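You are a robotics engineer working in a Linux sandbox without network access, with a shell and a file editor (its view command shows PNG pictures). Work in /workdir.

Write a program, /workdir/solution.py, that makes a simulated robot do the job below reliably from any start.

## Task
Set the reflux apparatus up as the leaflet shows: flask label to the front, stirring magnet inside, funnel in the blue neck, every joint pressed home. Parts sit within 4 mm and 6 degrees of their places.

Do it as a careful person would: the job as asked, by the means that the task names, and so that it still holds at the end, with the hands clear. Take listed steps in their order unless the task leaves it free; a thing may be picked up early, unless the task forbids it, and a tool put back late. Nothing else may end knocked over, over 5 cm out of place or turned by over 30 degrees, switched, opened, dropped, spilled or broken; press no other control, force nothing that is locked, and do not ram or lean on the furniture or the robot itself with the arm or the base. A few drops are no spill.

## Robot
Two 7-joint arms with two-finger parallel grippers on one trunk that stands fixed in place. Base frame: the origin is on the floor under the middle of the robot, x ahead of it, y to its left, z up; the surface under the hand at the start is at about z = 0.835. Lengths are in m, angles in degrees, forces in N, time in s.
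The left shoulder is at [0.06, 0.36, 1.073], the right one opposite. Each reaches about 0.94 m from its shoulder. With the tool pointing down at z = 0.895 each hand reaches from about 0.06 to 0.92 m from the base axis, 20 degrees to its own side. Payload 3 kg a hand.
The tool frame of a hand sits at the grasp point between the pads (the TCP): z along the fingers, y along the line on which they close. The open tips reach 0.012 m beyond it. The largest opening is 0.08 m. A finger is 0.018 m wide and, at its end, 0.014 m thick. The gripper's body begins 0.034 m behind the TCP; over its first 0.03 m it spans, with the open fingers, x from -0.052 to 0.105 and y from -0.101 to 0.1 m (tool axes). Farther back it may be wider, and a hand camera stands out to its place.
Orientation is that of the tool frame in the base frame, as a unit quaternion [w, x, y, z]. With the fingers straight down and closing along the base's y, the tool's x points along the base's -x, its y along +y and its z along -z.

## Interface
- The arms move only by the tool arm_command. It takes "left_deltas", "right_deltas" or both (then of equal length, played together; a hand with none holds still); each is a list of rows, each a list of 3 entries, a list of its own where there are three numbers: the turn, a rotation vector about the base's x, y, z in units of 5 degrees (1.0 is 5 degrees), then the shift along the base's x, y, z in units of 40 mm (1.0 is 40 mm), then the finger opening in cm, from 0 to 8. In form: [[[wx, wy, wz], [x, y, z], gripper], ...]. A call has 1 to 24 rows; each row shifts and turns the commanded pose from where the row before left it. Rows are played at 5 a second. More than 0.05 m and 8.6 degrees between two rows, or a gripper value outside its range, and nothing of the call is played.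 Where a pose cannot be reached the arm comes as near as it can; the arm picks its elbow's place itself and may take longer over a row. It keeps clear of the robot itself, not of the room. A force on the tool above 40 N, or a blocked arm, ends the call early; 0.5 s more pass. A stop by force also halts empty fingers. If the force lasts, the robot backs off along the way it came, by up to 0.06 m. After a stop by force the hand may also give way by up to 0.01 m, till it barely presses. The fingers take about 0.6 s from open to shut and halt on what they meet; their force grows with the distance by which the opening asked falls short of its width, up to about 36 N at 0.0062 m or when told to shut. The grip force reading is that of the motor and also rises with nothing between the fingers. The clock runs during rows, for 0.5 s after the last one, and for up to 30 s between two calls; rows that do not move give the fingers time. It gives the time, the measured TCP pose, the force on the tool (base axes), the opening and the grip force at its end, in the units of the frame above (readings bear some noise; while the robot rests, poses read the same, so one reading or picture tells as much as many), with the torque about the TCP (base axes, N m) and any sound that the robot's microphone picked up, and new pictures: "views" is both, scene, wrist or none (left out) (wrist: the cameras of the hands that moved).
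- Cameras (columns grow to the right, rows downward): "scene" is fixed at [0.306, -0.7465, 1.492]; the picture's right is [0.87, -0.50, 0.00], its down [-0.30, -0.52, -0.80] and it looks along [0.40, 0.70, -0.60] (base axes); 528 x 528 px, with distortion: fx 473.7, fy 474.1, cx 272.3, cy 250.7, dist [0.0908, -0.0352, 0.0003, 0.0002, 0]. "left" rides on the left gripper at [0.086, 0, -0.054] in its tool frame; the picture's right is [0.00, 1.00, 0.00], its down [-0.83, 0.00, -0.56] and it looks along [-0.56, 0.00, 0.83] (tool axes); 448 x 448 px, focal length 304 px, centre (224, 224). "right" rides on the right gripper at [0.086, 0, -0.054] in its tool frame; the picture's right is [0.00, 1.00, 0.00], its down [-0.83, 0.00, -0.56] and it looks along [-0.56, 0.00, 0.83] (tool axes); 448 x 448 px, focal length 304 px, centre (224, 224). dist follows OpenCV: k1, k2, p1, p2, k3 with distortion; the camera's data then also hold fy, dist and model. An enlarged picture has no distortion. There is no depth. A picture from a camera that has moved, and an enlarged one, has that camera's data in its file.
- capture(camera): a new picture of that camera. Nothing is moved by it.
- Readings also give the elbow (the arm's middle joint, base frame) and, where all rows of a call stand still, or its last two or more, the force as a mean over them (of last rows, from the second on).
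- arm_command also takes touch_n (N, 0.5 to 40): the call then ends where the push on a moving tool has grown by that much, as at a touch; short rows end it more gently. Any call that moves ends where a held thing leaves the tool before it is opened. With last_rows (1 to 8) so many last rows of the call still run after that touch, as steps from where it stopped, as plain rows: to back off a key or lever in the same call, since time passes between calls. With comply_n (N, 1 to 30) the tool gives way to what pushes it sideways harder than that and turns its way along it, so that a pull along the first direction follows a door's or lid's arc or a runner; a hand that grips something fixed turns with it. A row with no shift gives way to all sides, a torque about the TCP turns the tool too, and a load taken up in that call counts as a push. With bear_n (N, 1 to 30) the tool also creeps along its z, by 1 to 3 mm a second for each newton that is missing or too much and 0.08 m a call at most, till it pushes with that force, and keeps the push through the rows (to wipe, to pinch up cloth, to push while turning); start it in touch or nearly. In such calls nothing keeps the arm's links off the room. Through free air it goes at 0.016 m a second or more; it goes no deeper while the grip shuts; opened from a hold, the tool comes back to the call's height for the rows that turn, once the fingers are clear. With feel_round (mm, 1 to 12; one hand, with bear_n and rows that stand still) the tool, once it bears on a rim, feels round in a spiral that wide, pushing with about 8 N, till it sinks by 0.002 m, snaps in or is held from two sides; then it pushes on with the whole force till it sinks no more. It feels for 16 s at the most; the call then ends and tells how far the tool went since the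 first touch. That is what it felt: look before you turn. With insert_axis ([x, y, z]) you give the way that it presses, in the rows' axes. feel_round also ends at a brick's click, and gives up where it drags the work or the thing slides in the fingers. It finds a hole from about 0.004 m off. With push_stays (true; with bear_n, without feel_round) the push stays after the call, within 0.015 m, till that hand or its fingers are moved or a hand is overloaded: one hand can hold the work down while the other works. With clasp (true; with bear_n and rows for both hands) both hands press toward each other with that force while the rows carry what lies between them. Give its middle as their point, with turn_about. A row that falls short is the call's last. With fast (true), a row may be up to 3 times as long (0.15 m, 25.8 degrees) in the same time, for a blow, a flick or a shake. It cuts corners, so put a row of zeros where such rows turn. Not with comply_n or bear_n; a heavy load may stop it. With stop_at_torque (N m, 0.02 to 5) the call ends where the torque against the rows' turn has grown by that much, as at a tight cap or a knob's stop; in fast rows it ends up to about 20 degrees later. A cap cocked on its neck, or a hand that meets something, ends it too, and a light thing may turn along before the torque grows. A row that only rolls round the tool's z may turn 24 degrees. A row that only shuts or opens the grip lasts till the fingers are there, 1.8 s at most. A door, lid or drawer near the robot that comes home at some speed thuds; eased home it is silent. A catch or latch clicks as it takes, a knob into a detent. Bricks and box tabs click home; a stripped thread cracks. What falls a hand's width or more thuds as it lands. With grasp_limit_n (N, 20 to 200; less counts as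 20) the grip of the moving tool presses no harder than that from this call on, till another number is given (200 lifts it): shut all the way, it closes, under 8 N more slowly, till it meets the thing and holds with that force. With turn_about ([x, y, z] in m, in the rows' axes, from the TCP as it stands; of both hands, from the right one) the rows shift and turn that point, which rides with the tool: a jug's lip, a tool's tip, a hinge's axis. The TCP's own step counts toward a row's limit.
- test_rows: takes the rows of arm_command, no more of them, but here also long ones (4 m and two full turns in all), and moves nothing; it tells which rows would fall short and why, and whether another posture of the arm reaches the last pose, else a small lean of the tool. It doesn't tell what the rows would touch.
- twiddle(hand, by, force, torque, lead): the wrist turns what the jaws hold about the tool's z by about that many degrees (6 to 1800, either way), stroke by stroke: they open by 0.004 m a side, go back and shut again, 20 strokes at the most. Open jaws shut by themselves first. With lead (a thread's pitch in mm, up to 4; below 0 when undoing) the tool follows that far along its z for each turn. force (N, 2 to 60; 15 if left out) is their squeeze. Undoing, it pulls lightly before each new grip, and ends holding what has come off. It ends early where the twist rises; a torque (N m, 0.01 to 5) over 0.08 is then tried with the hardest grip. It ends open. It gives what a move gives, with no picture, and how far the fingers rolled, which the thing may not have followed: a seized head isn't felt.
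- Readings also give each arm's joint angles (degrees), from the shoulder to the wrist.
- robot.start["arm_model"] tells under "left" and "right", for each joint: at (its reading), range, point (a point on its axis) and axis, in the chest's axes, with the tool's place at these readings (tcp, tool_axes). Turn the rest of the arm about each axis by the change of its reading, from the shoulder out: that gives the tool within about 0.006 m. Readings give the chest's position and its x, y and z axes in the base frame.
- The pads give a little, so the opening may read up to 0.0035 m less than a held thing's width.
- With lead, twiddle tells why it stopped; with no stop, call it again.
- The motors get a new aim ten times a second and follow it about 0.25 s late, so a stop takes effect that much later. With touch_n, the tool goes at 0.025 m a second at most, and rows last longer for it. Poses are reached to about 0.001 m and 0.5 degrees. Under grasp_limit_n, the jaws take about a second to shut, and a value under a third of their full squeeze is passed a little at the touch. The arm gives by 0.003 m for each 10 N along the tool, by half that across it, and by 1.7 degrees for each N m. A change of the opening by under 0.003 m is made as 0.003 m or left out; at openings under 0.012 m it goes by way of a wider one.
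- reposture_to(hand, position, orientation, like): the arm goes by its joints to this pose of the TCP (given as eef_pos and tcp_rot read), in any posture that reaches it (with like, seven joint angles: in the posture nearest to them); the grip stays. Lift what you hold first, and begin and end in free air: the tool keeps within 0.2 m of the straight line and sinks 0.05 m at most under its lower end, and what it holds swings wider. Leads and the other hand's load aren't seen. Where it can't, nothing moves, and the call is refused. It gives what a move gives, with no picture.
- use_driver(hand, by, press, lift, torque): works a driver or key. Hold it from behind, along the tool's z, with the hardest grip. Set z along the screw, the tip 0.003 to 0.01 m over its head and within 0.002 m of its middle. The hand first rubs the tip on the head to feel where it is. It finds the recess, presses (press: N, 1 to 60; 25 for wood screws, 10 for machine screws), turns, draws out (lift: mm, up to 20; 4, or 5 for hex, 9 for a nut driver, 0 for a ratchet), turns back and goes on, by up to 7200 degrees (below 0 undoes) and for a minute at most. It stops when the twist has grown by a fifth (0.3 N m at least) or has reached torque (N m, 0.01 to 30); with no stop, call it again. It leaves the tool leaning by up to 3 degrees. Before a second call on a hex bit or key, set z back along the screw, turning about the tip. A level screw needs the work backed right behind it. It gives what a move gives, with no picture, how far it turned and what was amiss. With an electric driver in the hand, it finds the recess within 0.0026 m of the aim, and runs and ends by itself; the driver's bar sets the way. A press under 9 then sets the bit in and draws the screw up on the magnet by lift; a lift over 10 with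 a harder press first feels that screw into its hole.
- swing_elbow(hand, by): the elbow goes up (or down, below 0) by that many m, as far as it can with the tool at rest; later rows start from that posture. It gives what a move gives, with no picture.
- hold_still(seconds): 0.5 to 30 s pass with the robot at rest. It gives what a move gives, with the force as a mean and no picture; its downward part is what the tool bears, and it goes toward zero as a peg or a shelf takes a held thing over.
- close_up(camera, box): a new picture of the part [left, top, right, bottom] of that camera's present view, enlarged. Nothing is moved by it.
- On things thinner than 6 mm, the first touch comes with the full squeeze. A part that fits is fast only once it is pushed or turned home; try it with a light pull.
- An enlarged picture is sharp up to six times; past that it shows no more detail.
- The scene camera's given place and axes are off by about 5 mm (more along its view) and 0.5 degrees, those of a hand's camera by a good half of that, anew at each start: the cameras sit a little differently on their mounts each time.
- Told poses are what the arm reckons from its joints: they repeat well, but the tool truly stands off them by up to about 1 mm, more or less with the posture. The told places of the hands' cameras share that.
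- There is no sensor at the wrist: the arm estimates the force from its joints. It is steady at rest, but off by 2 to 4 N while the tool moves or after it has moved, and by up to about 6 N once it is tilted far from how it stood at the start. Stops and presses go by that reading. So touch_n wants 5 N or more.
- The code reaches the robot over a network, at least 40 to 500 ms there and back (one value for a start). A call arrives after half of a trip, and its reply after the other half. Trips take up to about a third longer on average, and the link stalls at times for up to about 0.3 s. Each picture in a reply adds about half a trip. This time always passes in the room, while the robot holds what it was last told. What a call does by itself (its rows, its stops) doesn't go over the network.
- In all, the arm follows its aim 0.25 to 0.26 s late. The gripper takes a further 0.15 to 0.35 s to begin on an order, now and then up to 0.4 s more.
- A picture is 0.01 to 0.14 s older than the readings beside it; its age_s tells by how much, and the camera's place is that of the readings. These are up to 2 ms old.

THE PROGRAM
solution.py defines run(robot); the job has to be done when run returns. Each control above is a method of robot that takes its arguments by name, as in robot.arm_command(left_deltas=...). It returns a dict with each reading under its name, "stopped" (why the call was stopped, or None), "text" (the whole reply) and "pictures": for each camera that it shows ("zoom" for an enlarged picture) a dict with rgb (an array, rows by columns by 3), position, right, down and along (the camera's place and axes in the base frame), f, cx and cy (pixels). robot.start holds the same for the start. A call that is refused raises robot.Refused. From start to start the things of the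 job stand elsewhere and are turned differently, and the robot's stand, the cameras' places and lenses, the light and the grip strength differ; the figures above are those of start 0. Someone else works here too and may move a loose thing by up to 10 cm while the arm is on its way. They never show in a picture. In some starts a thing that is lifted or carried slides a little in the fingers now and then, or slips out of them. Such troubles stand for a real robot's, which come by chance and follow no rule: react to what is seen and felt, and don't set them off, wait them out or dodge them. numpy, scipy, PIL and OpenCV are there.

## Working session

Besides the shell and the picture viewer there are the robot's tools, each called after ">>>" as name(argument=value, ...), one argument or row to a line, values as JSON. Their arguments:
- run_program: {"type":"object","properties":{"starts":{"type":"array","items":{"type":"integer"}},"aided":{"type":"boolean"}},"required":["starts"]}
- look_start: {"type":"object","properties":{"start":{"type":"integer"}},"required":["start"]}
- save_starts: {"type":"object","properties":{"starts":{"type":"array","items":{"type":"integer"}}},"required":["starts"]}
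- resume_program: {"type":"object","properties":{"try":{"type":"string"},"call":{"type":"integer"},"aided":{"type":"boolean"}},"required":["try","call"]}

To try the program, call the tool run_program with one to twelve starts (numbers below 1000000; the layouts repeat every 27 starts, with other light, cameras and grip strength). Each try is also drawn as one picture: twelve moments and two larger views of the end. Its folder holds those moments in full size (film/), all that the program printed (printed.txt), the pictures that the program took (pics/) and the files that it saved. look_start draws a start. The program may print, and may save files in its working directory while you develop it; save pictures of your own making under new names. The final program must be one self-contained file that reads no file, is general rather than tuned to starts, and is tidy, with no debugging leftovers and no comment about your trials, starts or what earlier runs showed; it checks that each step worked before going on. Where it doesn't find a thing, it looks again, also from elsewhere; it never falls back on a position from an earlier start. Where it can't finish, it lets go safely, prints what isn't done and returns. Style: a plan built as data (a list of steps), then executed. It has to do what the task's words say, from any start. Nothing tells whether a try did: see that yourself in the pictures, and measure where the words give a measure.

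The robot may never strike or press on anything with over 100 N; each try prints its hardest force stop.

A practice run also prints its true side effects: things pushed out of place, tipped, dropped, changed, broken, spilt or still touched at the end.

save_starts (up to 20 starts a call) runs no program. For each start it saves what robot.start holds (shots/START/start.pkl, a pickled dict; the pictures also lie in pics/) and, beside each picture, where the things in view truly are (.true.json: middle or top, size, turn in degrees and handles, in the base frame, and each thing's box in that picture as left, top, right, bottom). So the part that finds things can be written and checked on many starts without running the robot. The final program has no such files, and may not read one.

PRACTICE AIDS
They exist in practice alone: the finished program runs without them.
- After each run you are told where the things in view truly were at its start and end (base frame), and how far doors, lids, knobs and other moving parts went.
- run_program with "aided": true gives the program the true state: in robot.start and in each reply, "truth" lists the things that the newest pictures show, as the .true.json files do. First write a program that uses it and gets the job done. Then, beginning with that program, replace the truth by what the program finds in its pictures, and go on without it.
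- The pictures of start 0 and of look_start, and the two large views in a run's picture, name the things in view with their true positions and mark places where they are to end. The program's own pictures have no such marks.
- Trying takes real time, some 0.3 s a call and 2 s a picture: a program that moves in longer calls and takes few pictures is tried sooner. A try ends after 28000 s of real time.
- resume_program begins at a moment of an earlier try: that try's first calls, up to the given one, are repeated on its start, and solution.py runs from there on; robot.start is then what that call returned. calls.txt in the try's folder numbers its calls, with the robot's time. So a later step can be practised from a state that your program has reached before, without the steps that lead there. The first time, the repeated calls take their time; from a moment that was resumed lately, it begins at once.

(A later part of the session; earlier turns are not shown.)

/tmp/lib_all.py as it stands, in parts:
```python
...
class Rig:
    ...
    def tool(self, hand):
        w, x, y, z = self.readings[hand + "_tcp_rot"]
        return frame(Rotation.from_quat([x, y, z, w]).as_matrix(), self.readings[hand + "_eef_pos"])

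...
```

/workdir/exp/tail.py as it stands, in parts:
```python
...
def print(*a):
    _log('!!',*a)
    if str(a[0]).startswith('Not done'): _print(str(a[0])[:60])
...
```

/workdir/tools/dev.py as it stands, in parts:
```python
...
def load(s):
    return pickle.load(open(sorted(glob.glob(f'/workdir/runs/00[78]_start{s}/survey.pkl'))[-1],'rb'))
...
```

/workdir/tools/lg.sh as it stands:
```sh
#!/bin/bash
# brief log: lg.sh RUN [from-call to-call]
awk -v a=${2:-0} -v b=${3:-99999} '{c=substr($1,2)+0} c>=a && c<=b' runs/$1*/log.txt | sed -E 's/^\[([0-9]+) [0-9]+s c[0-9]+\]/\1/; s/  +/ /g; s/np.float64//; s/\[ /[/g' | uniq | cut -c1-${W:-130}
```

```bash
cd /workdir && sed -n 296,392p src/j_job.py; sed -n 42,70p src/h_rig.py; sed -n 101,153p src/h_rig.py
```

```text
    def insert(self, hold):
        """Find the mouth with the held part's tip, and lower it onto its seat. Gives the force that the tool bears idle."""
        rig, hand, name = self.rig, self.held.hand, self.held.name
        gate, dip, stalls = rig.aim[hand], PARTS[name].dip, 0
        idle = rig.sink(hand, shifted(hold.tool, (dip + 2 * MM) * EZ), inverse(self.held.grasp)[:3, 3])
        for _ in range(12):
            left, push = rig.tool(hand)[2, 3] - hold.tool[2, 3], rig.force(hand)[2] - idle[2]
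            entered = left < dip - 3 * MM
            if (left < 2.5 * MM or (entered and left < 6 * MM and (push > 4 or stalls))
                    or (stalls > 1 and left < min(dip / 2, GATE))):
                return idle
            if stalls > 2:
                break
            if stalls and not entered:
                rig.feel(hand)
                stalls += 1
            else:
                drop = left - MM if left < 0.012 else min(left - 6 * MM, 0.04)
                stalls += bool(rig.give_way(hand, idle, drop, touch_n=TOUCH)["stopped"])
            self.check_grip()
        rig.move(hand, gate, 0.01)
        raise Trouble(f"the {name} does not go into the {PARTS[name].host}")

    def press(self, hand, idle, since, gain=1):
        """Push down, harder and harder, till so many more joints are locked than before a given click, and ease off.

        Over a side neck the push leans toward the flask's foot. It ends early where a pop follows a snap.
        """
        rig = self.rig
        start, top = rig.aim[hand], rig.tool(hand)[2, 3]
        foot = seat_in(self.world, "flask")[:3, 3] - start[:3, 3]
        aside = np.hypot(*foot[:2]) > 0.02
        for _ in range(26):
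            push, slid, heard = rig.force(hand)[2] - idle[2], top - rig.tool(hand)[2, 3], rig.clicks[since:]
            if sum(heard) >= gain or (1 in heard and heard[-1] < 0) or push > PRESS - 4 * aside or slid > 0.01:
                break
            lean = aside * LEAN * (push + 4) * foot / foot[2]
            if rig.give_way(hand, idle + lean, (2 if push < 9 else 1.3) * MM)["stopped"]:
                break
        rig.relax(hand, start)

    def install(self, name):
        """Fetch a part and press it home in its host. One that is held off its axis is taken anew for the press."""
        hold = self.line_up(name)
        hand, gate, since = hold.hand, self.rig.aim[hold.hand], len(self.rig.clicks)
        try:
            idle = self.insert(hold)
            if centred(hold):
                self.press(hand, idle, since, 1 + (name == "condenser" and self.open_joints() > 0))
                if 1 not in self.rig.clicks[since:] and self.retries[name] < 2:
                    self.retries[name] += 1
                    self.rig.move(hand, gate, 0.01)
                    raise Trouble(f"the {name} does not snap home")
            self.let_go(hold, self.seat_for_held())
        finally:
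            if self.rig.clicks[since:] != [1]:
                self.doubt(name)
        self.tower.append(name)
        with contextlib.suppress(Trouble):
            self.secure()

    def stand_in(self, name):
        """Fetch a part, lower it into its well and see that it stays there."""
        hold = self.line_up(name)
        self.insert(hold)
        self.let_go(hold, self.seat_for_held())
        self.confirm(hold.hand, name)
        if not alike(PARTS[name], self.world.pose(name), seat_in(self.world, name), 0.01):
            raise Trouble(f"the {name} does not stand in its well")
        self.tower.append(name)

    def drop_in(self, name):
        """Fetch a part and let it fall into the flask. If it is not seen to arrive there, it must be nowhere else."""
        hold = self.line_up(name)
        bottom = shifted(self.seat_for_held(), -0.14 * EZ)
        eye = OTHER[hold.hand] if self.watch_flask(hold, bottom[:3, 3]) else hold.hand
        self.insert(hold)
        before = self.rig.look(eye, bottom[:3, 3], 0.03)
        self.rig.grip(hold.hand, hold.opening)
        arrived = changed_share(before, self.rig.look(eye, bottom[:3, 3], 0.03)) > 0.01
        self.let_go(hold, bottom)
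        if not arrived:
            self.lost.add(name)
            self.find_lost()
            T = self.world.pose(name) if name in self.world.things else bottom
            if separation(T, bottom)[0] > 0.05 and at_rest(name, T, self.world) is not None:
                raise Trouble(f"the {name} has missed the flask")
            self.world.put(name, bottom)
        self.tower.append(name)

    def doubt(self, name):
        """Note that the joints that bore the work on a part may be open."""
        self.doubtful |= set(bearers(name))

    def secure(self):
        """While a joint is open, press the doubtful ones again, the lowest first. One that stays silent is locked.

        self.clicks = []

    def call(self, control, **arguments):
        try:
            reply = getattr(self.robot, control)(**arguments)
        except self.robot.Refused as refusal:
            raise NoWay(f"{control} was refused ({refusal})") from refusal
        self.readings.update(reply)
        self.clicks += [1 if sound == "snap" else -1 for sound in re.findall("snap|pop", str(reply.get("heard")))]
        return reply

    def tool(self, hand):
        w, x, y, z = self.readings[hand + "_tcp_rot"]
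        return frame(Rotation.from_quat([x, y, z, w]).as_matrix(), self.readings[hand + "_eef_pos"])

    def joints(self, hand):
        return np.array(self.readings[hand + "_joint angles"], float)

    def width(self, hand):
        return self.readings[hand + "_grip_width"]

    def force(self, hand):
        return np.array(self.readings[hand + "_ft_force"], float)

    def body(self, hand):
        """One arm and its hand as things to keep clear of."""
        return {hand + " arm": (Balls(*self.arms[hand].balls(self.joints(hand))), np.eye(4)),
                hand + " hand": (hand_shape(2 * round(self.width(hand) / MM / 2)), self.tool(hand))}

    def sink(self, hand, goal, point):
        """Go down to a pose in short steps, each of which sets right how far a point of the tool has strayed.

        Gives the force that the tool bears idle.
        """
        lead, forces = np.zeros(3), []
        for height in np.multiply((8, 4, 0, 3, 0, 3, 0), MM):
            step = shifted(goal, height * EZ)
            self.move(hand, shifted(step, lead), 0.006, rest=1)
            forces.append(self.force(hand))
            error = (apply(step, point) - apply(self.tool(hand), point)) * (1, 1, 0)
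            if height == 0 and norm(error) < 0.5 * MM:
                break
            lead = np.clip(lead + 0.8 * error, -3 * MM, 3 * MM)
        return np.mean(forces, 0)

    def feel(self, hand):
        """Let a held part that bears on a rim feel round for the opening."""
        self.call("arm_command", **{hand + "_deltas": self.still(hand) * 3}, bear_n=7, feel_round=3, insert_axis=[0, 0, -1])
        self.aim[hand] = self.tool(hand)

    def give_way(self, hand, wanted, drop, **options):
        """Go down by so much, and a little sideways toward where the tool bears the wanted force."""
        aside = np.clip(YIELD * (self.force(hand) - wanted), -MM, MM) * (1, 1, 0)
        return self.move(hand, shifted(self.aim[hand], aside - drop * EZ), 0.006, rest=2, **options)

    def relax(self, hand, pose):
        """Take the push off the tool: aim at a pose, but at the height where the tool is."""
        self.move(hand, shifted(pose, (self.tool(hand)[2, 3] - pose[2, 3]) * EZ), 0.004, rest=1)

    def travel(self, hand, path, goal):
        """Follow a path of postures by the joints, in legs that keep close to it, and end at the goal."""
        arm, at = self.arms[hand], 0
        while at < len(path) - 1:
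            to = at + 1
            while to < len(path) - 1 and self.straight(arm, path[at:to + 2]):
                to += 1
            pose = goal if to == len(path) - 1 else arm.pose(path[to])
            reply = self.call("reposture_to", hand=hand, position=pose[:3, 3].tolist(), like=path[to].tolist(),
                              orientation=np.roll(Rotation.from_matrix(pose[:3, :3]).as_quat(), 1).tolist())
            self.aim[hand] = self.tool(hand) if reply["stopped"] else pose
            if reply["stopped"]:
                raise Trouble(f"the {hand} arm was stopped on its way ({reply['stopped']})")
            at = to

    @staticmethod
    def straight(arm, path):
        """Whether turning the joints evenly from the first posture to the last stays near the ones between."""
        span = path[-1] - path[0]
        even = path[0] + np.clip((path - path[0]) @ span / (span @ span + 1e-9), 0, 1)[:, None] * span
        corners = np.array([(0, 0, 0.05), (0.1, 0.1, -0.06), (0.1, -0.1, -0.06)])
        stray = norm(apply(arm.pose(even), corners) - apply(arm.pose(path), corners))
        return abs(span).max() < 60 and stray.max() < 7 * MM
```

```bash
cd /workdir && cat > /tmp/rec.py <<'EOF'
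import pickle,sys,numpy as np
np.set_printoptions(precision=3,suppress=True,linewidth=200)
f=open('/workdir/runs/%s/rec.pkl'%sys.argv[1],'rb');a,b=int(sys.argv[2]),int(sys.argv[3])
while True:
    try: c,h,aim,tool,q,F,M,rest=pickle.load(f)
    except EOFError: break
    if a<=c<=b: print(c,h[0],tool[:3,3],'z',tool[:3,2].round(2),'x',tool[:3,0].round(2),'F',F.round(1),q.round().astype(int))
EOF
python3 /tmp/rec.py 043_start73 338 347; echo; python3 /tmp/rec.py 043_start69 688 702; echo;  python3 /tmp/rec.py 043_start70 543 552; grep -n "def stand_in" -A22 src/j_job.py
```

```text
338 l [ 0.592 -0.042  0.975] z [ 0.99  0.15 -0.  ] x [-0.  0.  1.] F [-0.5 -4.4  8.6] [  46   27    4  118 -117   74  -32]
339 l [ 0.592 -0.042  0.97 ] z [ 0.99  0.15 -0.  ] x [-0.  0.  1.] F [-1.2 -5.4  7.9] [  46   28    4  118 -117   75  -31]
340 l [ 0.593 -0.042  0.966] z [ 0.99  0.15 -0.  ] x [-0.  0.  1.] F [ 0.1 -4.2  8.7] [  46   28    4  118 -117   75  -31]
341 l [ 0.592 -0.042  0.962] z [ 0.99  0.15 -0.  ] x [-0.  0.  1.] F [-0.1 -4.   8.9] [  46   28    4  118 -117   75  -31]
342 l [ 0.592 -0.042  0.933] z [ 0.99  0.15 -0.  ] x [-0.  0.  1.] F [ 0.4 -4.6  7.7] [  47   32    4  117 -118   76  -28]
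343 l [ 0.592 -0.042  0.928] z [ 0.99  0.15 -0.  ] x [-0.  0.  1.] F [ 0.  -4.   7.7] [  47   33    4  116 -118   77  -28]
344 l [ 0.592 -0.042  0.928] z [ 0.99  0.15 -0.  ] x [-0.  0.  1.] F [ 0.  -4.   7.7] [  47   33    4  116 -118   77  -28]
346 l [ 0.523 -0.052  0.928] z [ 0.99  0.15 -0.  ] x [-0.  0.  1.] F [ 0.7 -4.4  7.8] [  51   29    7  123 -113   82  -27]

688 r [ 0.646 -0.036  1.111] z [-0.11  0.7  -0.71] x [ 0.12 -0.7  -0.71] F [-1.2 -0.2 -0.8] [  12   16    7   98   47   65 -101]
689 r [ 0.646 -0.036  1.107] z [-0.11  0.7  -0.71] x [ 0.12 -0.7  -0.71] F [ 0.1  0.1 -0.6] [  12   16    7   99   48   65 -101]
690 r [ 0.646 -0.036  1.103] z [-0.11  0.7  -0.71] x [ 0.12 -0.7  -0.71] F [-1.1  0.1  0.2] [  12   17    7   99   48   65 -102]
691 r [ 0.645 -0.036  1.099] z [-0.11  0.7  -0.71] x [ 0.12 -0.7  -0.71] F [-1.2  1.2 -0.7] [  12   17    7   99   48   64 -102]
692 r [ 0.645 -0.036  1.082] z [-0.11  0.7  -0.71] x [ 0.12 -0.7  -0.7 ] F [-1.3  2.   0.5] [  12   18    8  100   48   63 -103]
693 r [ 0.646 -0.037  1.078] z [-0.11  0.7  -0.71] x [ 0.12 -0.7  -0.71] F [-1.4  1.1  2.9] [  12   18    8  100   48   62 -104]
694 r [ 0.646 -0.037  1.077] z [-0.11  0.7  -0.71] x [ 0.12 -0.7  -0.71] F [-1.6  1.2  6.5] [  12   18    8  100   49   62 -104]
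695 r [ 0.646 -0.037  1.077] z [-0.11  0.7  -0.71] x [ 0.12 -0.7  -0.71] F [-0.9  1.5  9.6] [  12   18    8  101   49   62 -104]
696 r [ 0.646 -0.037  1.077] z [-0.11  0.7  -0.71] x [ 0.12 -0.7  -0.71] F [-1.8  1.8 11.7] [  12   18    8  101   49   62 -104]
697 r [ 0.646 -0.037  1.077] z [-0.11  0.7  -0.71] x [ 0.12 -0.7  -0.71] F [-1.3  1.2 13. ] [  12   18    8  101   49   62 -104]
698 r [ 0.646 -0.037  1.077] z [-0.11  0.7  -0.71] x [ 0.12 -0.7  -0.71] F [-1.7  2.1 15.1] [  12   18    8  101   49   62 -104]
699 r [ 0.646 -0.036  1.077] z [-0.11  0.7  -0.71] x [ 0.12 -0.7  -0.71] F [-0.4  2.   0.6] [  12   18    8  101   48   62 -104]
700 r [ 0.646 -0.036  1.077] z [-0.11  0.7  -0.71] x [ 0.12 -0.7  -0.71] F [-0.5  2.   0.4] [  12   18    8  101   48   62 -104]
702 r [ 0.654 -0.085  1.127] z [-0.12  0.69 -0.71] x [ 0.12 -0.7  -0.7 ] F [-0.9  0.8 -1.9] [   9   15    6   98   46   71 -103]

544 r [0.643 0.091 0.921] z [-0.25 -0.   -0.97] x [ 0.97 -0.   -0.25] F [ 1.2 -0.7  0.3] [  28   54   14   56   -3   82 -142]
545 r [0.633 0.091 0.884] z [-0.25 -0.   -0.97] x [ 0.97 -0.   -0.25] F [ 2.8 -1.7  0.8] [  27   54   14   62   -3   76 -142]
547 r [0.626 0.091 0.853] z [-0.25 -0.   -0.97] x [ 0.97 -0.   -0.25] F [1.3 0.6 2.5] [  27   55   14   66   -4   72 -142]
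357:    def stand_in(self, name):
358-        """Fetch a part, lower it into its well and see that it stays there."""
359-        hold = self.line_up(name)
360-        self.insert(hold)
361-        self.let_go(hold, self.seat_for_held())
362-        self.confirm(hold.hand, name)
363-        if not alike(PARTS[name], self.world.pose(name), seat_in(self.world, name), 0.01):
364-            raise Trouble(f"the {name} does not stand in its well")
365-        self.tower.append(name)
366-
367-    def drop_in(self, name):
368-        """Fetch a part and let it fall into the flask. If it is not seen to arrive there, it must be nowhere else."""
369-        hold = self.line_up(name)
370-        bottom = shifted(self.seat_for_held(), -0.14 * EZ)
371-        eye = OTHER[hold.hand] if self.watch_flask(hold, bottom[:3, 3]) else hold.hand
372-        self.insert(hold)
373-        before = self.rig.look(eye, bottom[:3, 3], 0.03)
374-        self.rig.grip(hold.hand, hold.opening)
375-        arrived = changed_share(before, self.rig.look(eye, bottom[:3, 3], 0.03)) > 0.01
376-        self.let_go(hold, bottom)
377-        if not arrived:
378-            self.lost.add(name)
379-            self.find_lost()
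```

```bash
cd /workdir && for s in 73 69; do echo == $s; grep -E "block|drag|dial" runs/043_start$s/log.txt | cut -c1-130 | awk -F'[][ ]' '$2<400' | grep -v "refit dial" | head -40; done; grep -n "def block_shape" -A22 src/b_parts.py
```

```text
== 73
[39 59s c34]   search block 14 q0.70 m0.70 [786.6 -57.4 863.2] [-0. -0.  1.] -67 err[ 0  1 -1] yaw-0
[39 59s c91]   search dial 14 q0.89 m0.82 [796.8  97.3 852.3] [-1.   -0.02 -0.02] -178 err[ 0 -1  0]
[77 145s c103] STEP set the heating block up
[147 288s c146]  drag right 4.32 53.9mm 113.0d
[160 314s c146]   refit block q0.80 1.1mm 0.5d err[0 1 0] yaw+0
[162 319s c146]   refit block q0.71 1.0mm 0.0d err[-1  1 -1] yaw+1
[171 346s c147]   refit block q0.67 13.0mm 3.8d err[1 0 0] yaw-14
[171 346s c148]  drag left 1.25 18.9mm 2.9d
[185 370s c148]   refit block q0.63 0.8mm 0.7d err[0 0 0] yaw-15
[187 374s c148]   refit block q0.64 0.6mm 0.3d err[0 0 0] yaw-15
[194 384s c149]   refit block q0.64 1.9mm 1.2d err[1 1 0] yaw-15
[194 384s c149] STEP flask into the block, label to the front
[273 530s c187]   host block q0.67 [0.61 0.74] [-0.2 -0.1  0.2] 0.7d
[296 572s c195] STEP dial thermometer into the block's well
[296 572s c197]  take dial left tilt2 cost0.28 key(False, 33, 0) open52
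[316 603s c198]   held dial q0.80 tip [-0.9  0.8  1.8] 1.3d w30.3 err[-1  0  2]
[336 630s c201]   host block q0.52 [0.59 0.37 0.66 0.34] [ 0.2  0.5 -0.9] 1.8d
[337 630s c202]   held dial q0.64 tip [ 2.5  0.8 -0.5] 1.5d w30.3 err[ 0  0 -1]
[347 646s c202] !! Trouble the dial is not where it was
[366 672s c207]   search dial 3 q0.31 m0.16 [593.5 -68.6 899.7] [ 0.36  0.25 -0.9 ] 31 err[ 328 -308  890]
[377 688s c219]   search dial 6 q0.47 m0.23 [607.1 -23.  888.7] [ 0.1  -0.76 -0.64] -99 err[ 342 -262  879]
== 69
[39 61s c29]   search block 14 q0.83 m0.83 [ 660.  -177.   863.1] [0. 0. 1.] 18 err[-1  0 -1] yaw+0
[39 61s c79]   search dial 14 q0.80 m0.74 [ 833.1 -262.3  844.2] [0.08 0.98 0.16] -97 err[ 0  0 -1]
[78 150s c92] STEP set the heating block up
[139 313s c175]  drag left 4.70 15.5mm 161.7d
[146 337s c175]   refit block q0.86 0.3mm 0.1d err[-1  0 -1] yaw+0
[148 342s c175]   refit block q0.81 0.7mm 0.3d err[-2  0 -1] yaw+0
[159 378s c176]   refit block q0.52 10.1mm 1.3d err[ 2  0 -1] yaw+10
[159 378s c176] STEP flask into the block, label to the front
[189 434s c190]   host block q0.70 [0.73 0.68] [-0.7 -0.7  1.3] 0.3d
[210 477s c201] STEP dial thermometer into the block's well
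[210 477s c203]  take dial right tilt18 cost1.00 key(False, 80, 0) open52
[229 508s c204]   held dial q0.81 tip [-0.6 -0.9  3.1] 2.4d w30.3 err[-1 -1  1]
[251 538s c206]   host block q0.57 [0.59 0.48 0.8   nan] [ 0.1  1.3 -0.4] 1.0d
[252 538s c207]   held dial q0.73 tip [2.4 3.3 1.2] 2.9d w30.3 err[1 0 0]
[264 553s c208]   host block q0.56 [0.77  nan 0.59 0.48] [-0.1  0.2  0.5] 0.1d
[265 553s c208]   held dial q0.73 tip [-0.3 -0.1 -0.1] 0.2d w30.3 err[1 0 0]
38:def block_shape():
39-    shape = Shape().lathe([(0, 34.5, 68, 68, NOTHING), (34.5, 35.5, 68, 68, WHITE)]).ring((0, 0, 35.5), 50.2, GREY, WHITE)
40-    shape.lathe([(0, 36, 11.2, 11.2, NOTHING), (36, 37, 11.2, 11.2, WHITE)], (57.9, 52.2, 0))
41-    for angle in (45, 135, 225, 315):
42-        shape.box((52, -6.5, 35), (54, 6.5, 58), NOTHING, turn(EZ, angle))
43-    return shape.bore([(7, 18, 29, 41.4), (18, 28, 41.4, 47.5), (28, 36, 47.5, 50.3), (36, 80, 50.3, 50.3)])
44-
45-
46-def flask_shape():
47-    arc = np.radians(np.linspace(-56.8, 73, 12))
48-    z, r = 43.5 + 52 * np.sin(arc), 52 * np.cos(arc)
49-    shape = Shape().lathe([(z[k], z[k + 1], r[k], r[k + 1], GLASS) for k in range(11)])
50-    shape.lathe([(93, 106, 15, 15, GLASS), (106, 135.5, 15, 15, WHITE)]).ring((0, 0, 135.5), 13.0, GLASS, WHITE)
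51-    for y, band in ((-38, BLUE), (38, RED)):
52-        shape.lathe([(70, 98.5, 9.9, 9.9, GLASS), (98.5, 105.7, 9.9, 9.9, WHITE), (105.7, 119.7, 10.1, 10.1, band),
53-                     (119.7, 122.7, 9.9, 9.9, WHITE)], (0, y, 0))
54-        with_socket(shape, 122.7, (0, y))
55-    return shape
56-
57-
58-def necks_shape():
59-    shape = Shape().lathe([(93, 135.5, 15, 15, GLASS)])
60-    return shape.lathe([(80, 123, 10, 10, GLASS)], (0, 38, 0)).lathe([(80, 123, 10, 10, GLASS)], (0, -38, 0))
```

```bash
cd /workdir && sed -n 392,466p src/d_find.py; sed -n 487,538p src/j_job.py; grep -n "def roll_error" -A6 src/*.py; grep -n "def block(" -A28 src/d_find.py
```

```text
    def evidence(T):
        edges = EdgeProfiles(part.spurs, T, views, T[:3, 3], 4 * MM, 1.5 * MM, others)
        return max((edges.support(np.r_[0, 0, 0, T[:3, 2] * np.radians(roll)]) - 0.35).sum() for roll in range(-6, 7, 3))

    others = [*screens_for(name, world), (part.body, fit.pose)]
    poses = fit.pose @ frame(turn(EZ, np.arange(0, 360, 15) if len(views) > 1 else np.array([0, -15, 15])))
    best = np.argmax([evidence(T) + 3 * (k == 0) for k, T in enumerate(poses)])
    fit = fit_from(poses[best]) if best else fit
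    turned = fit_pose(part.spurs, fit.pose, views, 0.2 * MM, [0.05, 0.05, 5], others, fit.pose[:3, :3], np.zeros(3))
    return Fit(turned.pose if turned.quality > 0.35 else fit.pose, fit.quality, fit.by_view)


def variants(name, T):
    """A pose, and those that look much like it from afar."""
    turns = [np.eye(3), *[turn(EX, 180)] * (name in ("adaptor", "sleeve", "condenser"))]
    if name == "sleeve":
        up = axes_from(EZ, T[2, :3])
        turns += [up @ turn(axis, angle) for axis in (EX, EY) for angle in (90, -90)]
    middle, slips = PARTS[name].shape.middle * EZ, (11 * MM, -11 * MM) * (name == "dial")
    return [T @ frame(R, middle - R @ middle) for R in turns] + [T @ frame(p=slip * EZ) for slip in slips]


def at_rest(name, T, world):
    """The pose near this one in which the part lies or stands level on what is under it, if there is one."""
    part = PARTS[name]
    tilt, middle = angle_between(T[:3, 2], EZ), apply(T, part.shape.middle * EZ)
    level = min((0, *part.lying, 180), key=lambda t: abs(t - tilt))
    if abs(level - tilt) > (45 if name == "magnet" else np.degrees(2.5 * MM / part.shape.extent)):
        return None
    T = turned_about(T, turn(cross(EZ, T[:3, 2] + 1e-9), level - tilt), middle)
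    room = world.pose("racks")[:3, 3]
    drop = apply(T, part.shape.skin(0.005))[:, 2].min() - room[2] - ground_height(middle - room)
    return shifted(T, -drop * EZ) if abs(drop) < (4 if name == "magnet" else 3) * MM else None


def roll_error(name, tilt):
    """How far (degrees) to search a part's turn about its own axis, where its axis is known to this tilt."""
    return {0: 0.01, 45: 12, 60: 12, 360: tilt * (1 if name in ("flask", "block") else 2.5)}[PARTS[name].period]


def screens_for(name, world):
    return [thing for other, thing in world.things.items() if other not in (name, "counter", "shelf")]


def fit_part(name, T, views, world, shift, tilt=None):
    """Fit a part near a pose, free in all directions."""
    shape = PARTS[name].shape
    tilt = tilt or min(1.3 * np.degrees(shift / shape.extent), 14)
    return fit_pose(shape, T, views, shift, [tilt, tilt, roll_error(name, tilt)], screens_for(name, world),
                    T[:3, :3], shape.middle * EZ)


def fit_resting(name, T, views, world, shift):
    """Fit a part that keeps its height and its tilt."""
    shape, axes = PARTS[name].shape, axes_from(T[:3, 2], EZ)
    tilt, upward = min(1.3 * np.degrees(shift / shape.extent), 12), axes[2] ** 2
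    tilts = 0.2 * min(tilt, 4) + upward * tilt
    tilts[2] = roll_error(name, tilt)
    return fit_pose(shape, T, views, 0.5 * MM + (1 - upward) * shift, tilts, screens_for(name, world),
                    axes, shape.middle * EZ)


def fit_upright(name, T, views, others, shift):
    """Fit a part of the tower, which stays upright."""
    part = PARTS[name]
    yaw = 0.01 if name not in ("block", "flask") else 0.5 * shift / MM
    return fit_pose(part.shape, T, views, [shift, shift, 0.3 * shift], [0.01, 0.01, yaw], others, pivot=np.zeros(3))


def refit(name, T, views, world, shift):
    """Fit a part near a pose; if it lies level there, it is taken to stay so."""
    if name == "block":
        return fit_upright(name, T, views, screens_for(name, world), shift)
    rest = at_rest(name, T, world)
    return fit_part(name, T, views, world, shift) if rest is None else fit_resting(name, rest, views, world, shift)
            options.append((len(blockers) + 5 * tight + 8 * abs(goal[0, 3] - 0.68) + 4 * abs(goal[1, 3]), goal, zones, blockers))
        return min(options, key=lambda option: option[0])[1:]

    def set_up(self, name):
        """Clear the way for the block and the arm, and drag the block by its rim to where both hands can work on it."""
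        self.site, zones, blockers = self.block_goal()
        strokes = (self.planner.haul(self.world.pose(name), self.site, self.world.without(*gone))
                   for gone in (blockers, self.loose()))
        for stroke in itertools.islice(filter(None, strokes), 1):
            sweep = {"arm": (Balls(*self.rig.arms[stroke.hand].balls(stroke.q)), np.eye(4)),
                     "hand": (hand_shape(round(RIM_OPENING / MM)), stroke.tools[0])}
            blockers += [other for other in self.loose()
                         if other not in blockers and World(sweep).clearance(self.world.skin(other)) < 4 * MM]
            zones.update(sweep)
        for blocker in blockers:
            with contextlib.suppress(Hemmed):
                self.fetch(blocker, True, zones)
        self.find(name)
        for _ in range(6):
            distance, angle = separation(self.world.pose(name), self.site)
            if distance < 0.02 and angle < 2.5:
                self.site = None
                return
            with contextlib.suppress(Replan):
                self.drag(name, self.planner.haul(self.world.pose(name), self.site, self.world))
        raise Trouble("the block does not come to its place")

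    def drag(self, name, stroke):
        if stroke is None:
            raise Trouble("the block cannot be moved")
        hand, before = stroke.hand, self.world.pose(name)
        self.park(OTHER[hand])
        self.rig.grip(hand, RIM_OPENING)
        self.go(hand, backed(stroke.tools[0], HOVER), stroke.q)
        self.confirm(hand, name)
        if separation(before, self.world.pose(name))[0] > 4 * MM:
            raise Replan
        self.descend(hand, name, stroke.tools[0])
        try:
            self.confirm(hand, name)
            if not 0.012 < self.rig.grip(hand, 0, grasp_limit_n=28) < 0.03:
                self.lost.add(name)
                raise Trouble("the fingers missed the block's rim")
            for tool in stroke.tools[[0, -1]]:
                self.rig.move(hand, shifted(tool, -3 * MM * EZ), 0.008)
            moved = self.rig.tool(hand) @ inverse(stroke.tools[0]) @ before
            self.put(name, frame(axes_from(EZ, moved[:3, 0]), (*moved[:2, 3], before[2, 3])))
        finally:
            self.rig.relax(hand, self.rig.tool(hand))
            self.rig.grip(hand, RIM_OPENING)
            self.rig.move(hand, backed(self.rig.aim[hand], HOVER))
        self.confirm(hand, name, 5 * MM)
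src/d_find.py:427:def roll_error(name, tilt):
src/d_find.py-428-    """How far (degrees) to search a part's turn about its own axis, where its axis is known to this tilt."""
src/d_find.py-429-    return {0: 0.01, 45: 12, 60: 12, 360: tilt * (1 if name in ("flask", "block") else 2.5)}[PARTS[name].period]
src/d_find.py-430-
src/d_find.py-431-
src/d_find.py-432-def screens_for(name, world):
src/d_find.py-433-    return [thing for other, thing in world.things.items() if other not in (name, "counter", "shelf")]
347:    def block(self, last):
348-        """The best fit of the block, with its merit; it is taken to be turned as in its last pose unless it clearly is not."""
349-        spokes = turn(EZ, np.arange(0, 360, 30)) @ EX
350-        well = np.array([57.9, 52.2, 37]) + np.vstack([np.zeros(3), spokes[::2] * 7])
351-        points = np.vstack([spokes * 62 + (0, 0, 35.5), spokes * 76 + (0, 0, 35.5), well]) * MM
352-        room = self.world.things["racks"][1][:3, 3]
353-        fit = self.upright(PARTS["block"].shape, points, np.repeat([LIGHT, NOTHING, LIGHT], [12, 12, 7]),
354-                           room[:2] + grid(-0.08, 0.46, -0.2, 0.72, 0.007), np.arange(0, 360, 5.0))
355-        if last is not None:
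356-            fit = better(refit("block", frame(last[:3, :3], fit.pose[:3, 3]), self.views, self.world, 3 * MM), [fit], 0.1)
357-        return fit, fit.quality
358-
359-
360-def grid(x0, x1, y0, y1, step):
361-    return np.stack(np.meshgrid(np.arange(x0, x1, step), np.arange(y0, y1, step)), -1).reshape(-1, 2)
362-
363-
364-def alike(part, A, B, within):
365-    """Whether two poses put both ends of a part's axis in the same places."""
366-    ends = np.array(part.shape.bounds) * EZ
367-    return norm(apply(A, ends) - apply(B, ends)).max() < within
368-
369-
370-def distinct(part, scored, within):
371-    """Scored poses, the best first, without those that are like a better one."""
372-    kept = []
373-    for T, score in sorted(scored, key=lambda pair: -pair[1]):
374-        if not any(alike(part, T, other, within) for other, _ in kept):
375-            kept.append((T, score))
```

```bash
cd /workdir && grep -n "def sleeve_shape" -A8 src/b_parts.py; grep -n '"sleeve": Part' -A3 src/b_parts.py; grep -n "def adaptor_shape" -A8 src/b_parts.py; W=150 tools/lg.sh 043_start68 474 730 | grep -v "refit\| gw "; ls runs/043_start68/ov | grep -E "^04[0-9]{2}_(held|host)|0446|0444" | head -30; cat tools/ov.py | head -20
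```

```text
102:def sleeve_shape():
103-    shape = Shape().lathe([(0, 18.4, 10.2, 10.2, RED)])
104-    return shape.ring((0, 0, 16.3), 3.5, BLACK, RED).ring((0, 0, 0), 6.9, BLACK, RED, -EZ)
105-
106-
107-def drying_tube_shape():
108-    return with_socket(Shape().lathe([
109-        (0, 20.5, 5.8, 7, WHITE), (20.5, 23.5, 9.5, 9.5, GLASS), (23.5, 27, 9.5, 5, GLASS), (27, 33.5, 5, 12, GLASS),
110-        (33.5, 61, 11.8, 11.8, ORANGE), (61, 67, 12, 10, GLASS), (67, 91, 10.1, 10.1, WHITE)]), 91)
150:    "sleeve": Part(sleeve_shape(), "adaptor", (0, 0, 39), 8, grips=on_axis(10.2, 10, 13.5), anchors=[(RED, along(9))]),
151-    "condenser": Part(condenser_shape(), "flask", (0, 0, 109), 26.5, 360,
152-                      grips=on_axis(14.9, 77, 92, 107) + on_axis(10, 157), spare=on_axis(11.1, 13),
153-                      anchors=[(GLASS, along(*range(10, 160, 12)))], spurs=with_nipples, pointer=(-27, 0, 63)),
117:def adaptor_shape():
118-    shape = Shape().lathe([small_cone(WHITE), (21, 39, 10.3, 10.3, WHITE), (39, 47, 6.6, 6.6, WHITE)])
119-    return shape.ring((0, 0, 47), 3.6, GLASS, WHITE)
120-
121-
122-def dial_shape():
123-    shape = Shape().lathe([(0, 3, 0.5, 2, STEEL), (3, 80, 2, 2, STEEL), (80, 83, 3, 16, STEEL), (83, 94, 16, 16, STEEL)])
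124-    return shape.ring((0, 0, 94), 14.5, WHITE, STEEL)
125-
474 !! Trouble the sleeve does not go into the adaptor
490 host adaptor q0.91 [0.9 0.91] [0. -0. -0.3] 0.0d
490 held sleeve q0.55 tip [0.3 0.2 0.1] 0.8d w15.6 err[1 0 0]
491 lined right tilt89 cost0.56 keyNone open38
494 sunk tip-seat [0.2 0.1 10.1] 0.3d w15.6
495 STOP arm_command stopped in row 3 ( TOUCH {'right': [3.4, 0.2, -1.6]}
496 felt tip-seat [0.8 -4. 8. ] 0.6d
497 felt tip-seat [1.5 -7.7 7.7] 0.8d
498 !! Trouble the sleeve does not go into the adaptor
521 host adaptor q0.87 [0.89 0.86] [0.5 0.3 -0.2] 0.0d
521 held sleeve q0.51 tip [1.2 2. 0.9] 1.1d w15.6 err[1 1 1]
522 lined right tilt90 cost0.69 keyNone open38
527 sunk tip-seat [-0.2 -0. 10.2] 0.1d w15.6
528 STOP arm_command stopped in row 3 ( TOUCH {'right': [0.4, 1.4, 1.5]}
529 felt tip-seat [1. -4.6 9. ] 0.6d
530 felt tip-seat [1.8 -8.7 8.9] 0.6d
531 !! Trouble the sleeve does not go into the adaptor
557 host adaptor q0.90 [0.92 0.89] [-0.5 0.1 0.1] 0.0d
557 held sleeve q0.51 tip [2.6 -0.9 -0.2] 5.4d w15.6 err[1 0 0]
566 host adaptor q0.91 [0.91 0.9 ] [-0. -0.2 -0.1] 0.0d
566 held sleeve q0.44 tip [0.2 -0.3 0.8] 3.4d w15.6 err[0 0 1]
575 host adaptor q0.90 [0.91 0.89] [-0.1 0. 0.1] 0.0d
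575 held sleeve q0.47 tip [-0.4 0.2 -0.5] 0.7d w15.6 err[0 0 0]
576 lined right tilt92 cost0.76 keyNone open38
581 sunk tip-seat [0.1 0.1 10.1] 0.1d w15.6
582 STOP arm_command stopped in row 3 ( TOUCH {'right': [2.0, 1.5, -1.3]}
583 felt tip-seat [-0.6 -1.5 8.6] 0.5d
584 felt tip-seat [-2.1 0.8 8.3] 0.8d
585 !! Trouble the sleeve does not go into the adaptor
600 host adaptor q0.77 [0.73 0.84] [-7. 3.9 0.1] 0.0d
600 held sleeve q0.44 tip [-0.1 -0.1 0.1] 0.7d w15.6 err[0 0 1]
608 host adaptor q0.88 [0.88 0.89] [0.3 0. -0.1] 0.0d
608 held sleeve q0.43 tip [0. 0.1 0.1] 1.2d w15.6 err[0 0 1]
609 lined right tilt92 cost0.75 keyNone open38
612 sunk tip-seat [0.1 -0.1 10.2] 0.2d w15.6
613 STOP arm_command stopped in row 3 ( TOUCH {'right': [1.6, 0.4, -0.9]}
614 felt tip-seat [-2. -6.4 8.4] 0.6d
615 felt tip-seat [-5.4 -3.6 8.6] 0.4d
616 !! Trouble the sleeve does not go into the adaptor
633 host adaptor q0.72 [0.71 0.73] [-9.6 -2.1 0.9] 0.0d
633 held sleeve q0.56 tip [-0.6 -0.7 -0.6] 11.0d w15.6 err[1 0 0]
641 host adaptor q0.86 [0.88 0.85] [0.1 -0.1 -0.1] 0.0d
641 held sleeve q0.63 tip [0.8 0.1 17.9] 177.9d w15.6 err[0 -1 0]
641 !! Replan the plan no longer fits
664 host adaptor q0.79 [0.79 nan] [-0.9 1.9 1.7] 0.0d
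664 held sleeve q0.71 tip [1.8 0.6 0.2] 2.5d w18.7 err[0 0 0]
665 lined right tilt88 cost0.58 keyNone open38
668 sunk tip-seat [0.1 -0.1 9.7] 0.2d w18.7
669 STOP arm_command stopped in row 4 ( TOUCH {'right': [2.3, 1.1, -1.5]}
670 STOP arm_command stopped in row 3 (nd bears again, or is held from two sides {'right': [2.0, 2.6, -1.9]}
670 HEARD pop
670 felt tip-seat [-0.5 -4.7 -0.8] 1.3d
670 inserted tip-seat [-0.5 -4.7 -0.8] 1.3d
680 pressed [-1] locked 1 {'adaptor', 'flask', 'sleeve'} tip-seat [-0. -4. -0.8] 1.5d
681 !! Trouble the sleeve does not snap home
699 host adaptor q0.86 [0.81 0.89] [-0.4 -4.5 -1.2] 0.0d
699 held sleeve q0.69 tip [-0.3 -0.2 1.6] 1.4d w18.7 err[0 0 2]
707 host adaptor q0.83 [0.85 0.79] [-0. 0.3 -0.5] 0.0d
707 held sleeve q0.71 tip [0.2 0.2 -0.2] 1.0d w18.7 err[0 1 1]
708 lined right tilt89 cost0.58 keyNone open38
713 sunk tip-seat [-0.2 0.1 9.9] 0.2d w18.7
714 inserted tip-seat [-0.4 0.4 2.2] 0.4d
725 pressed [] locked 1 {'adaptor', 'flask', 'sleeve'} tip-seat [-0.2 0.6 2.3] 0.1d
726 !! Trouble the sleeve does not snap home
726 !! Not done, because the sleeve does not snap home: sleeve onto the adaptor; stem thermometer through the sleeve; funnel into the blue neck; stopp
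726 put_down sleeve False
0444_refit_sleeve_0.26.jpg
0444_refit_sleeve_0.29.jpg
0444_refit_sleeve_0.33.jpg
0444_refit_sleeve_0.45.jpg
0444_refit_sleeve_0.55.jpg
0446_refit_sleeve_0.14.jpg
0446_refit_sleeve_0.22.jpg
0446_refit_sleeve_0.23.jpg
0446_refit_sleeve_0.31.jpg
0446_refit_sleeve_0.39.jpg
0464_held_sleeve.jpg
0464_host_adaptor.jpg
0490_held_sleeve.jpg
0490_host_adaptor.jpg
import sys,glob,cv2,os,numpy as np
# ov.py [-s size] RUN:pat ...   (pat = call number, optionally followed by text)
a=sys.argv[1:];size=300
if a[0]=='-s': size=int(a[1]);a=a[2:]
if os.path.exists('/tmp/m.png'): os.remove('/tmp/m.png')
ims=[]
for x in a:
    if ':' in x: run,x=x.split(':')
    n=''.join(c for c in x if c.isdigit());t=x[len(n):]
    fs=[f for f in sorted(glob.glob(f'/workdir/runs/{run.replace("s","_start")}/ov/*{t}*')) if int(os.path.basename(f)[:4])<=int(n)]
    f=fs[-1];im=cv2.imread(f);h=im.shape[0]
    for k in range(im.shape[1]//h):
        t=cv2.resize(im[:,k*h:(k+1)*h],(size,size),interpolation=cv2.INTER_AREA);cv2.putText(t,os.path.basename(f)[:-4],(3,12),0,0.42,(255,255,0),1);ims.append(t)
c=min(len(ims),1250//size);ims+=[ims[0]*0]*(-len(ims)%c)
cv2.imwrite('/tmp/m.png',np.vstack([np.hstack(ims[i:i+c]) for i in range(0,len(ims),c)]))
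```

```bash
cd /workdir && python3 tools/ov.py -s 300 043s68:444refit_sleeve_0.55 446refit_sleeve_0.39 464held 641held 664held
```

```text
(no output)
```

View /tmp/m.png

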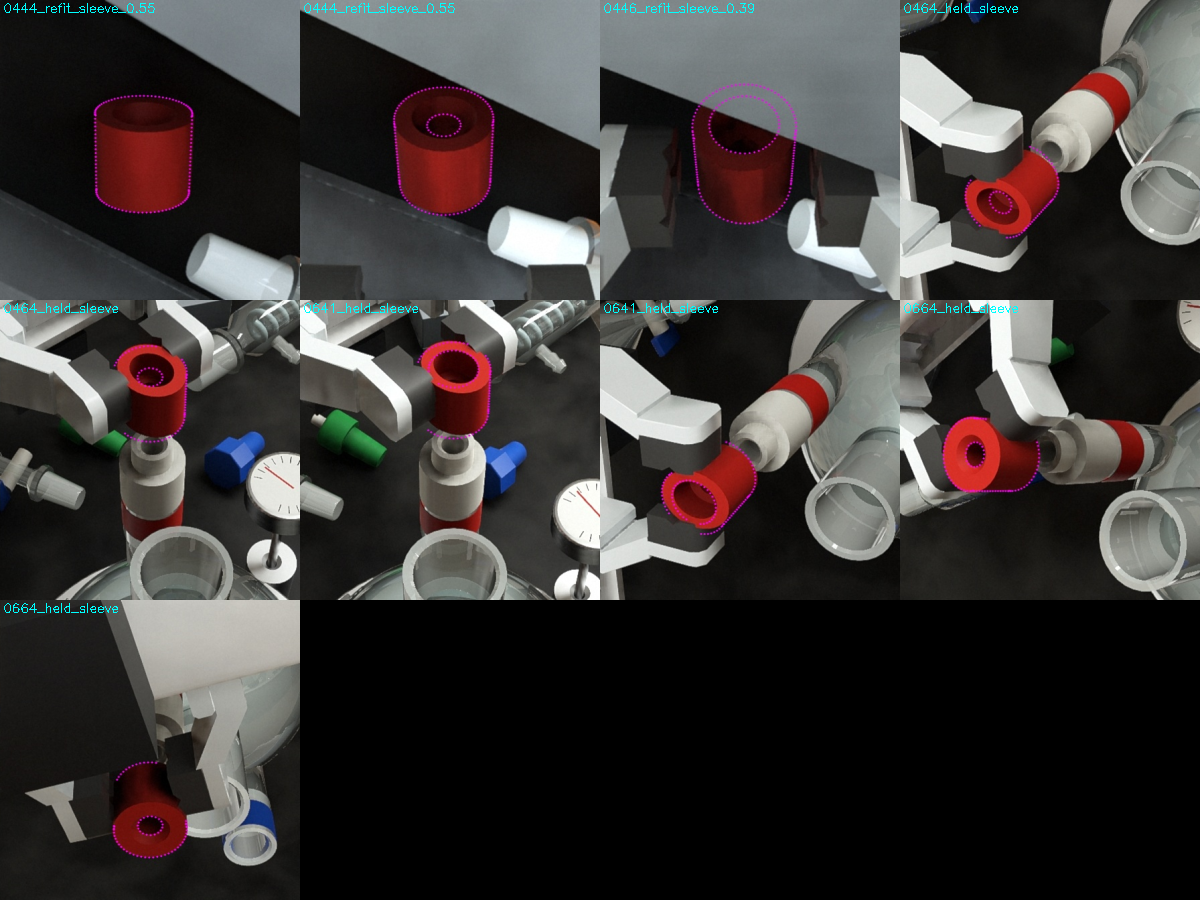

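```bash
cd /workdir && cat tools/held.py | head -30; grep -n "^class View" -A42 src/c_fit.py; grep -n "def better" -A8 src/*.py; grep -n "variants(" src/*.py; sed -n 218,248p src/i_bench.py; ls runs/0{37,38,43}_*/dump/*sleeve* | wc -l; grep -h "held sleeve" runs/0{37,38,43}_*/log.txt | grep -o "w[0-9.]*" | sort | uniq -c | tr '\n' ' '
```

```text
exec(open('/workdir/tools/dev.py').read())
NAME={'block':'heating block','magnet':'stirring magnet','dial':'dial thermometer','flask':'three-neck flask','adaptor':'thermometer adaptor','sleeve':'rubber sleeve','thermometer':'stem thermometer','funnel':'dropping funnel','stopper':'funnel stopper','condenser':'coil condenser','drying tube':'drying tube','bung':'vented bung'}
class FakeRig:
    def __init__(s,d): s.d=d
    def tool(s,h): return s.d['tools'][h]
    def width(s,h): return s.d['widths'][h]
def case(f):
    d=pickle.load(open(f,'rb'));b=Bench.__new__(Bench);b.rig=FakeRig(d);b.held=Held(*d['held']) if d['held'] else None
    b.world=World({n:(PARTS[n].shape if n in PARTS else FURNITURE.get(n,LEAFLET),T) for n,T in d['poses'].items()})
    views=[]
    for rgb,pose,ff,c,tcp,ax in d['views']:
        v=View.__new__(View);v.rgb,v.pose,v.f,v.centre,v.tcp,v.told_axes,v.size=rgb,pose,ff,c,tcp,ax,rgb.shape[0]
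        own=[h for h in HANDS if np.linalg.norm(d['tools'][h][:3,3]-tcp)<0.002]
        v.screens=[(hand_shape(round(d['widths'][h]/MM),h not in own),d['tools'][h]) for h in HANDS if h in own or (b.held and h==b.held.hand)]
        views.append(v)
    return b,views,{t['name']:t for t in d['truth'] or []}
def err(name,T,truth):
    t=truth.get(NAME[name])
    if not t: return 'no truth'
    e=(apply(T,PARTS[name].shape.middle*(EZ if name=='flask' else 1))-t['centre'])*1e3
    return 'e%s tilt%+.0f(%d)'%(e.round().astype(int),angle_between(T[:3,2],EZ)-t['tilt'],t['tilt'])+(' yaw%+.0f'%wrap(heading(T[:3,0])+90-t['yaw']) if t['tilt']<25 and PARTS[name].period==360 else '')
16:class View:
17-    """A picture with its camera's pose, and the placed shapes (the hands) that may hide things in it."""
18-
19-    def __init__(self, picture, tcp=np.zeros(3), lens=Lens(), screens=()):
20-        u, _, w = np.linalg.svd(np.stack([picture["right"], picture["down"], picture["along"]], 1))
21-        self.told_axes, self.told_eye, self.tcp = u @ w, np.array(picture["position"]), tcp
22-        self.pose = lens.pose(self.told_axes, tcp)
23-        self.rgb = np.asarray(picture["rgb"])
24-        self.size = self.rgb.shape[0]
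25-        self.f, self.centre = picture["f"], np.array([picture["cx"], picture["cy"]])
26-        self.screens = list(screens)
27-
28-    @property
29-    def eye(self):
30-        return self.pose[:3, 3]
31-
32-    def project(self, points):
33-        """Pixel coordinates and depth."""
34-        q = (np.asarray(points) - self.eye) @ self.pose[:3, :3]
35-        return q[..., :2] / np.maximum(q[..., 2:], 1e-3) * self.f + self.centre, q[..., 2]
36-
37-    def rays(self, pixels):
38-        xy = (np.asarray(pixels, float) - self.centre) / self.f
39-        return unit(np.concatenate([xy, np.ones_like(xy[..., :1])], -1)) @ self.pose[:3, :3].T
40-
41-    def tones(self, pixels, blur):
42-        """The blurred picture, its bright end compressed, at a two-dimensional array of pixel coordinates."""
43-        low = np.clip(pixels.min((0, 1)) - 3 * blur - 2, 0, self.size - 2).astype(int)
44-        high = np.clip(pixels.max((0, 1)) + 3 * blur + 3, low + 2, self.size).astype(int)
45-        image = cv2.GaussianBlur(compress(self.rgb[low[1]:high[1], low[0]:high[0]]), (0, 0), max(blur, 0.6))
46-        at = (pixels - low - 0.5).astype(np.float32)
47-        return cv2.remap(image, at[..., 0], at[..., 1], cv2.INTER_LINEAR, borderMode=cv2.BORDER_REPLICATE)
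48-
49-    def sees(self, points, others=(), border=3, screened=True):
50-        """Which points lie in the picture and are hidden by none of the placed shapes."""
51-        pixels, depth = self.project(points)
52-        seen = (depth > 0.02) & (pixels > border).all(1) & (pixels < self.size - border).all(1)
53-        rays, reach = unit(points - self.eye), norm(points - self.eye)
54-        for shape, T in [*(self.screens if screened else ()), *others]:
55-            to_shape = apply(T, shape.middle) - self.eye
56-            along = rays @ to_shape
57-            near = seen & (to_shape @ to_shape - along ** 2 < shape.extent ** 2) & (along - shape.extent < reach)
58-            if near.any():
src/d_find.py:379:def better(fit, rivals, margin):
src/d_find.py-380-    """A fit, or the best of its rivals if that beats it by the margin."""
src/d_find.py-381-    return max([fit, *rivals], key=lambda other: other.quality + margin * (other is fit))
src/d_find.py-382-
src/d_find.py-383-
src/d_find.py-384-def best_roll(name, fit, views, world, fit_from):
src/d_find.py-385-    """A fit, or a better one that is turned about the part's axis. It takes more than one view to turn it far."""
src/d_find.py-386-    part = PARTS[name]
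src/d_find.py-387-    if name == "flask":
src/d_find.py:298:                for start in variants(name, T):
src/d_find.py:404:def variants(name, T):
src/i_bench.py:21:    fit, flipped = fit_from(T, 0), variants(name, T)[1:]
        hand, name, _, _ = self.held
        T, tool, part = self.held_pose(), self.rig.tool(hand), PARTS[name]
        closing, pivot = tool[:3, 1], apply(tool, PAD * EZ)
        roll = max(roll_error(name, 2.0), 4 * (name == "flask"))

        def fit_from(start, wide):
            scale = 0.5 if name == "magnet" else 1 + 1.5 * wide
            fit = fit_pose(part.shape, start, views, np.multiply((1.4, 2.3, 2.3), scale * MM),
                           [4.5 + 8 * wide, 1.7 + wide, roll], screens_for(name, self.world),
                           axes_from(start[:3, 2], closing), apply(inverse(start), pivot))
            return fit if part.shape.distance(apply(inverse(fit.pose) @ tool, BETWEEN_PADS)).min() < 2 * MM else Fit(start)

        swings = (-40, -30, -20, -10, 10, 20, 30, 40) if part.shape.extent > 0.04 else ()
        slips = [turned_about(T, turn(closing, swing), pivot) for swing in swings]
        slips += [shifted(T, slide * (closing[2] * closing - EZ)) for slide in (8 * MM, 16 * MM, 24 * MM) if swings]
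        fit = best_fit(name, T, views, self.world, fit_from, slips)
        if fit.quality > PLAUSIBLE:
            self.held = self.held._replace(grasp=inverse(fit.pose) @ tool)
        return fit.quality

    def in_the_way(self, hold):
        """All that the free hand has to keep clear of while the other one goes to a hold and away from it."""
        shift = hold.tool[:3, 3] - self.rig.tool(hold.hand)[:3, 3]
        offsets = shift / 2, shift, shift + hold.away / 2, shift + hold.away
        return self.around(OTHER[hold.hand]).joined({
            (key, k): (body, shifted(pose, offset))
            for key, (body, pose) in self.rig.body(hold.hand).items() for k, offset in enumerate(offsets)})

    def stations(self, name, hold, mouth):
        """Pairs of viewpoints from which the other hand sees a held part and its host."""
        hand, shape, T = OTHER[self.held.hand], PARTS[name].shape, self.held_pose()
47
     10 w15.6       1 w16.0       3 w18.7       2 w18.8       3 w18.9       2 w19.0       1 w19.2       1 w19.5       1 w19.6       1 w19.7       3 w19.8       5 w19.9       5 w20.0       1 w20.1       8 w20.2 
```

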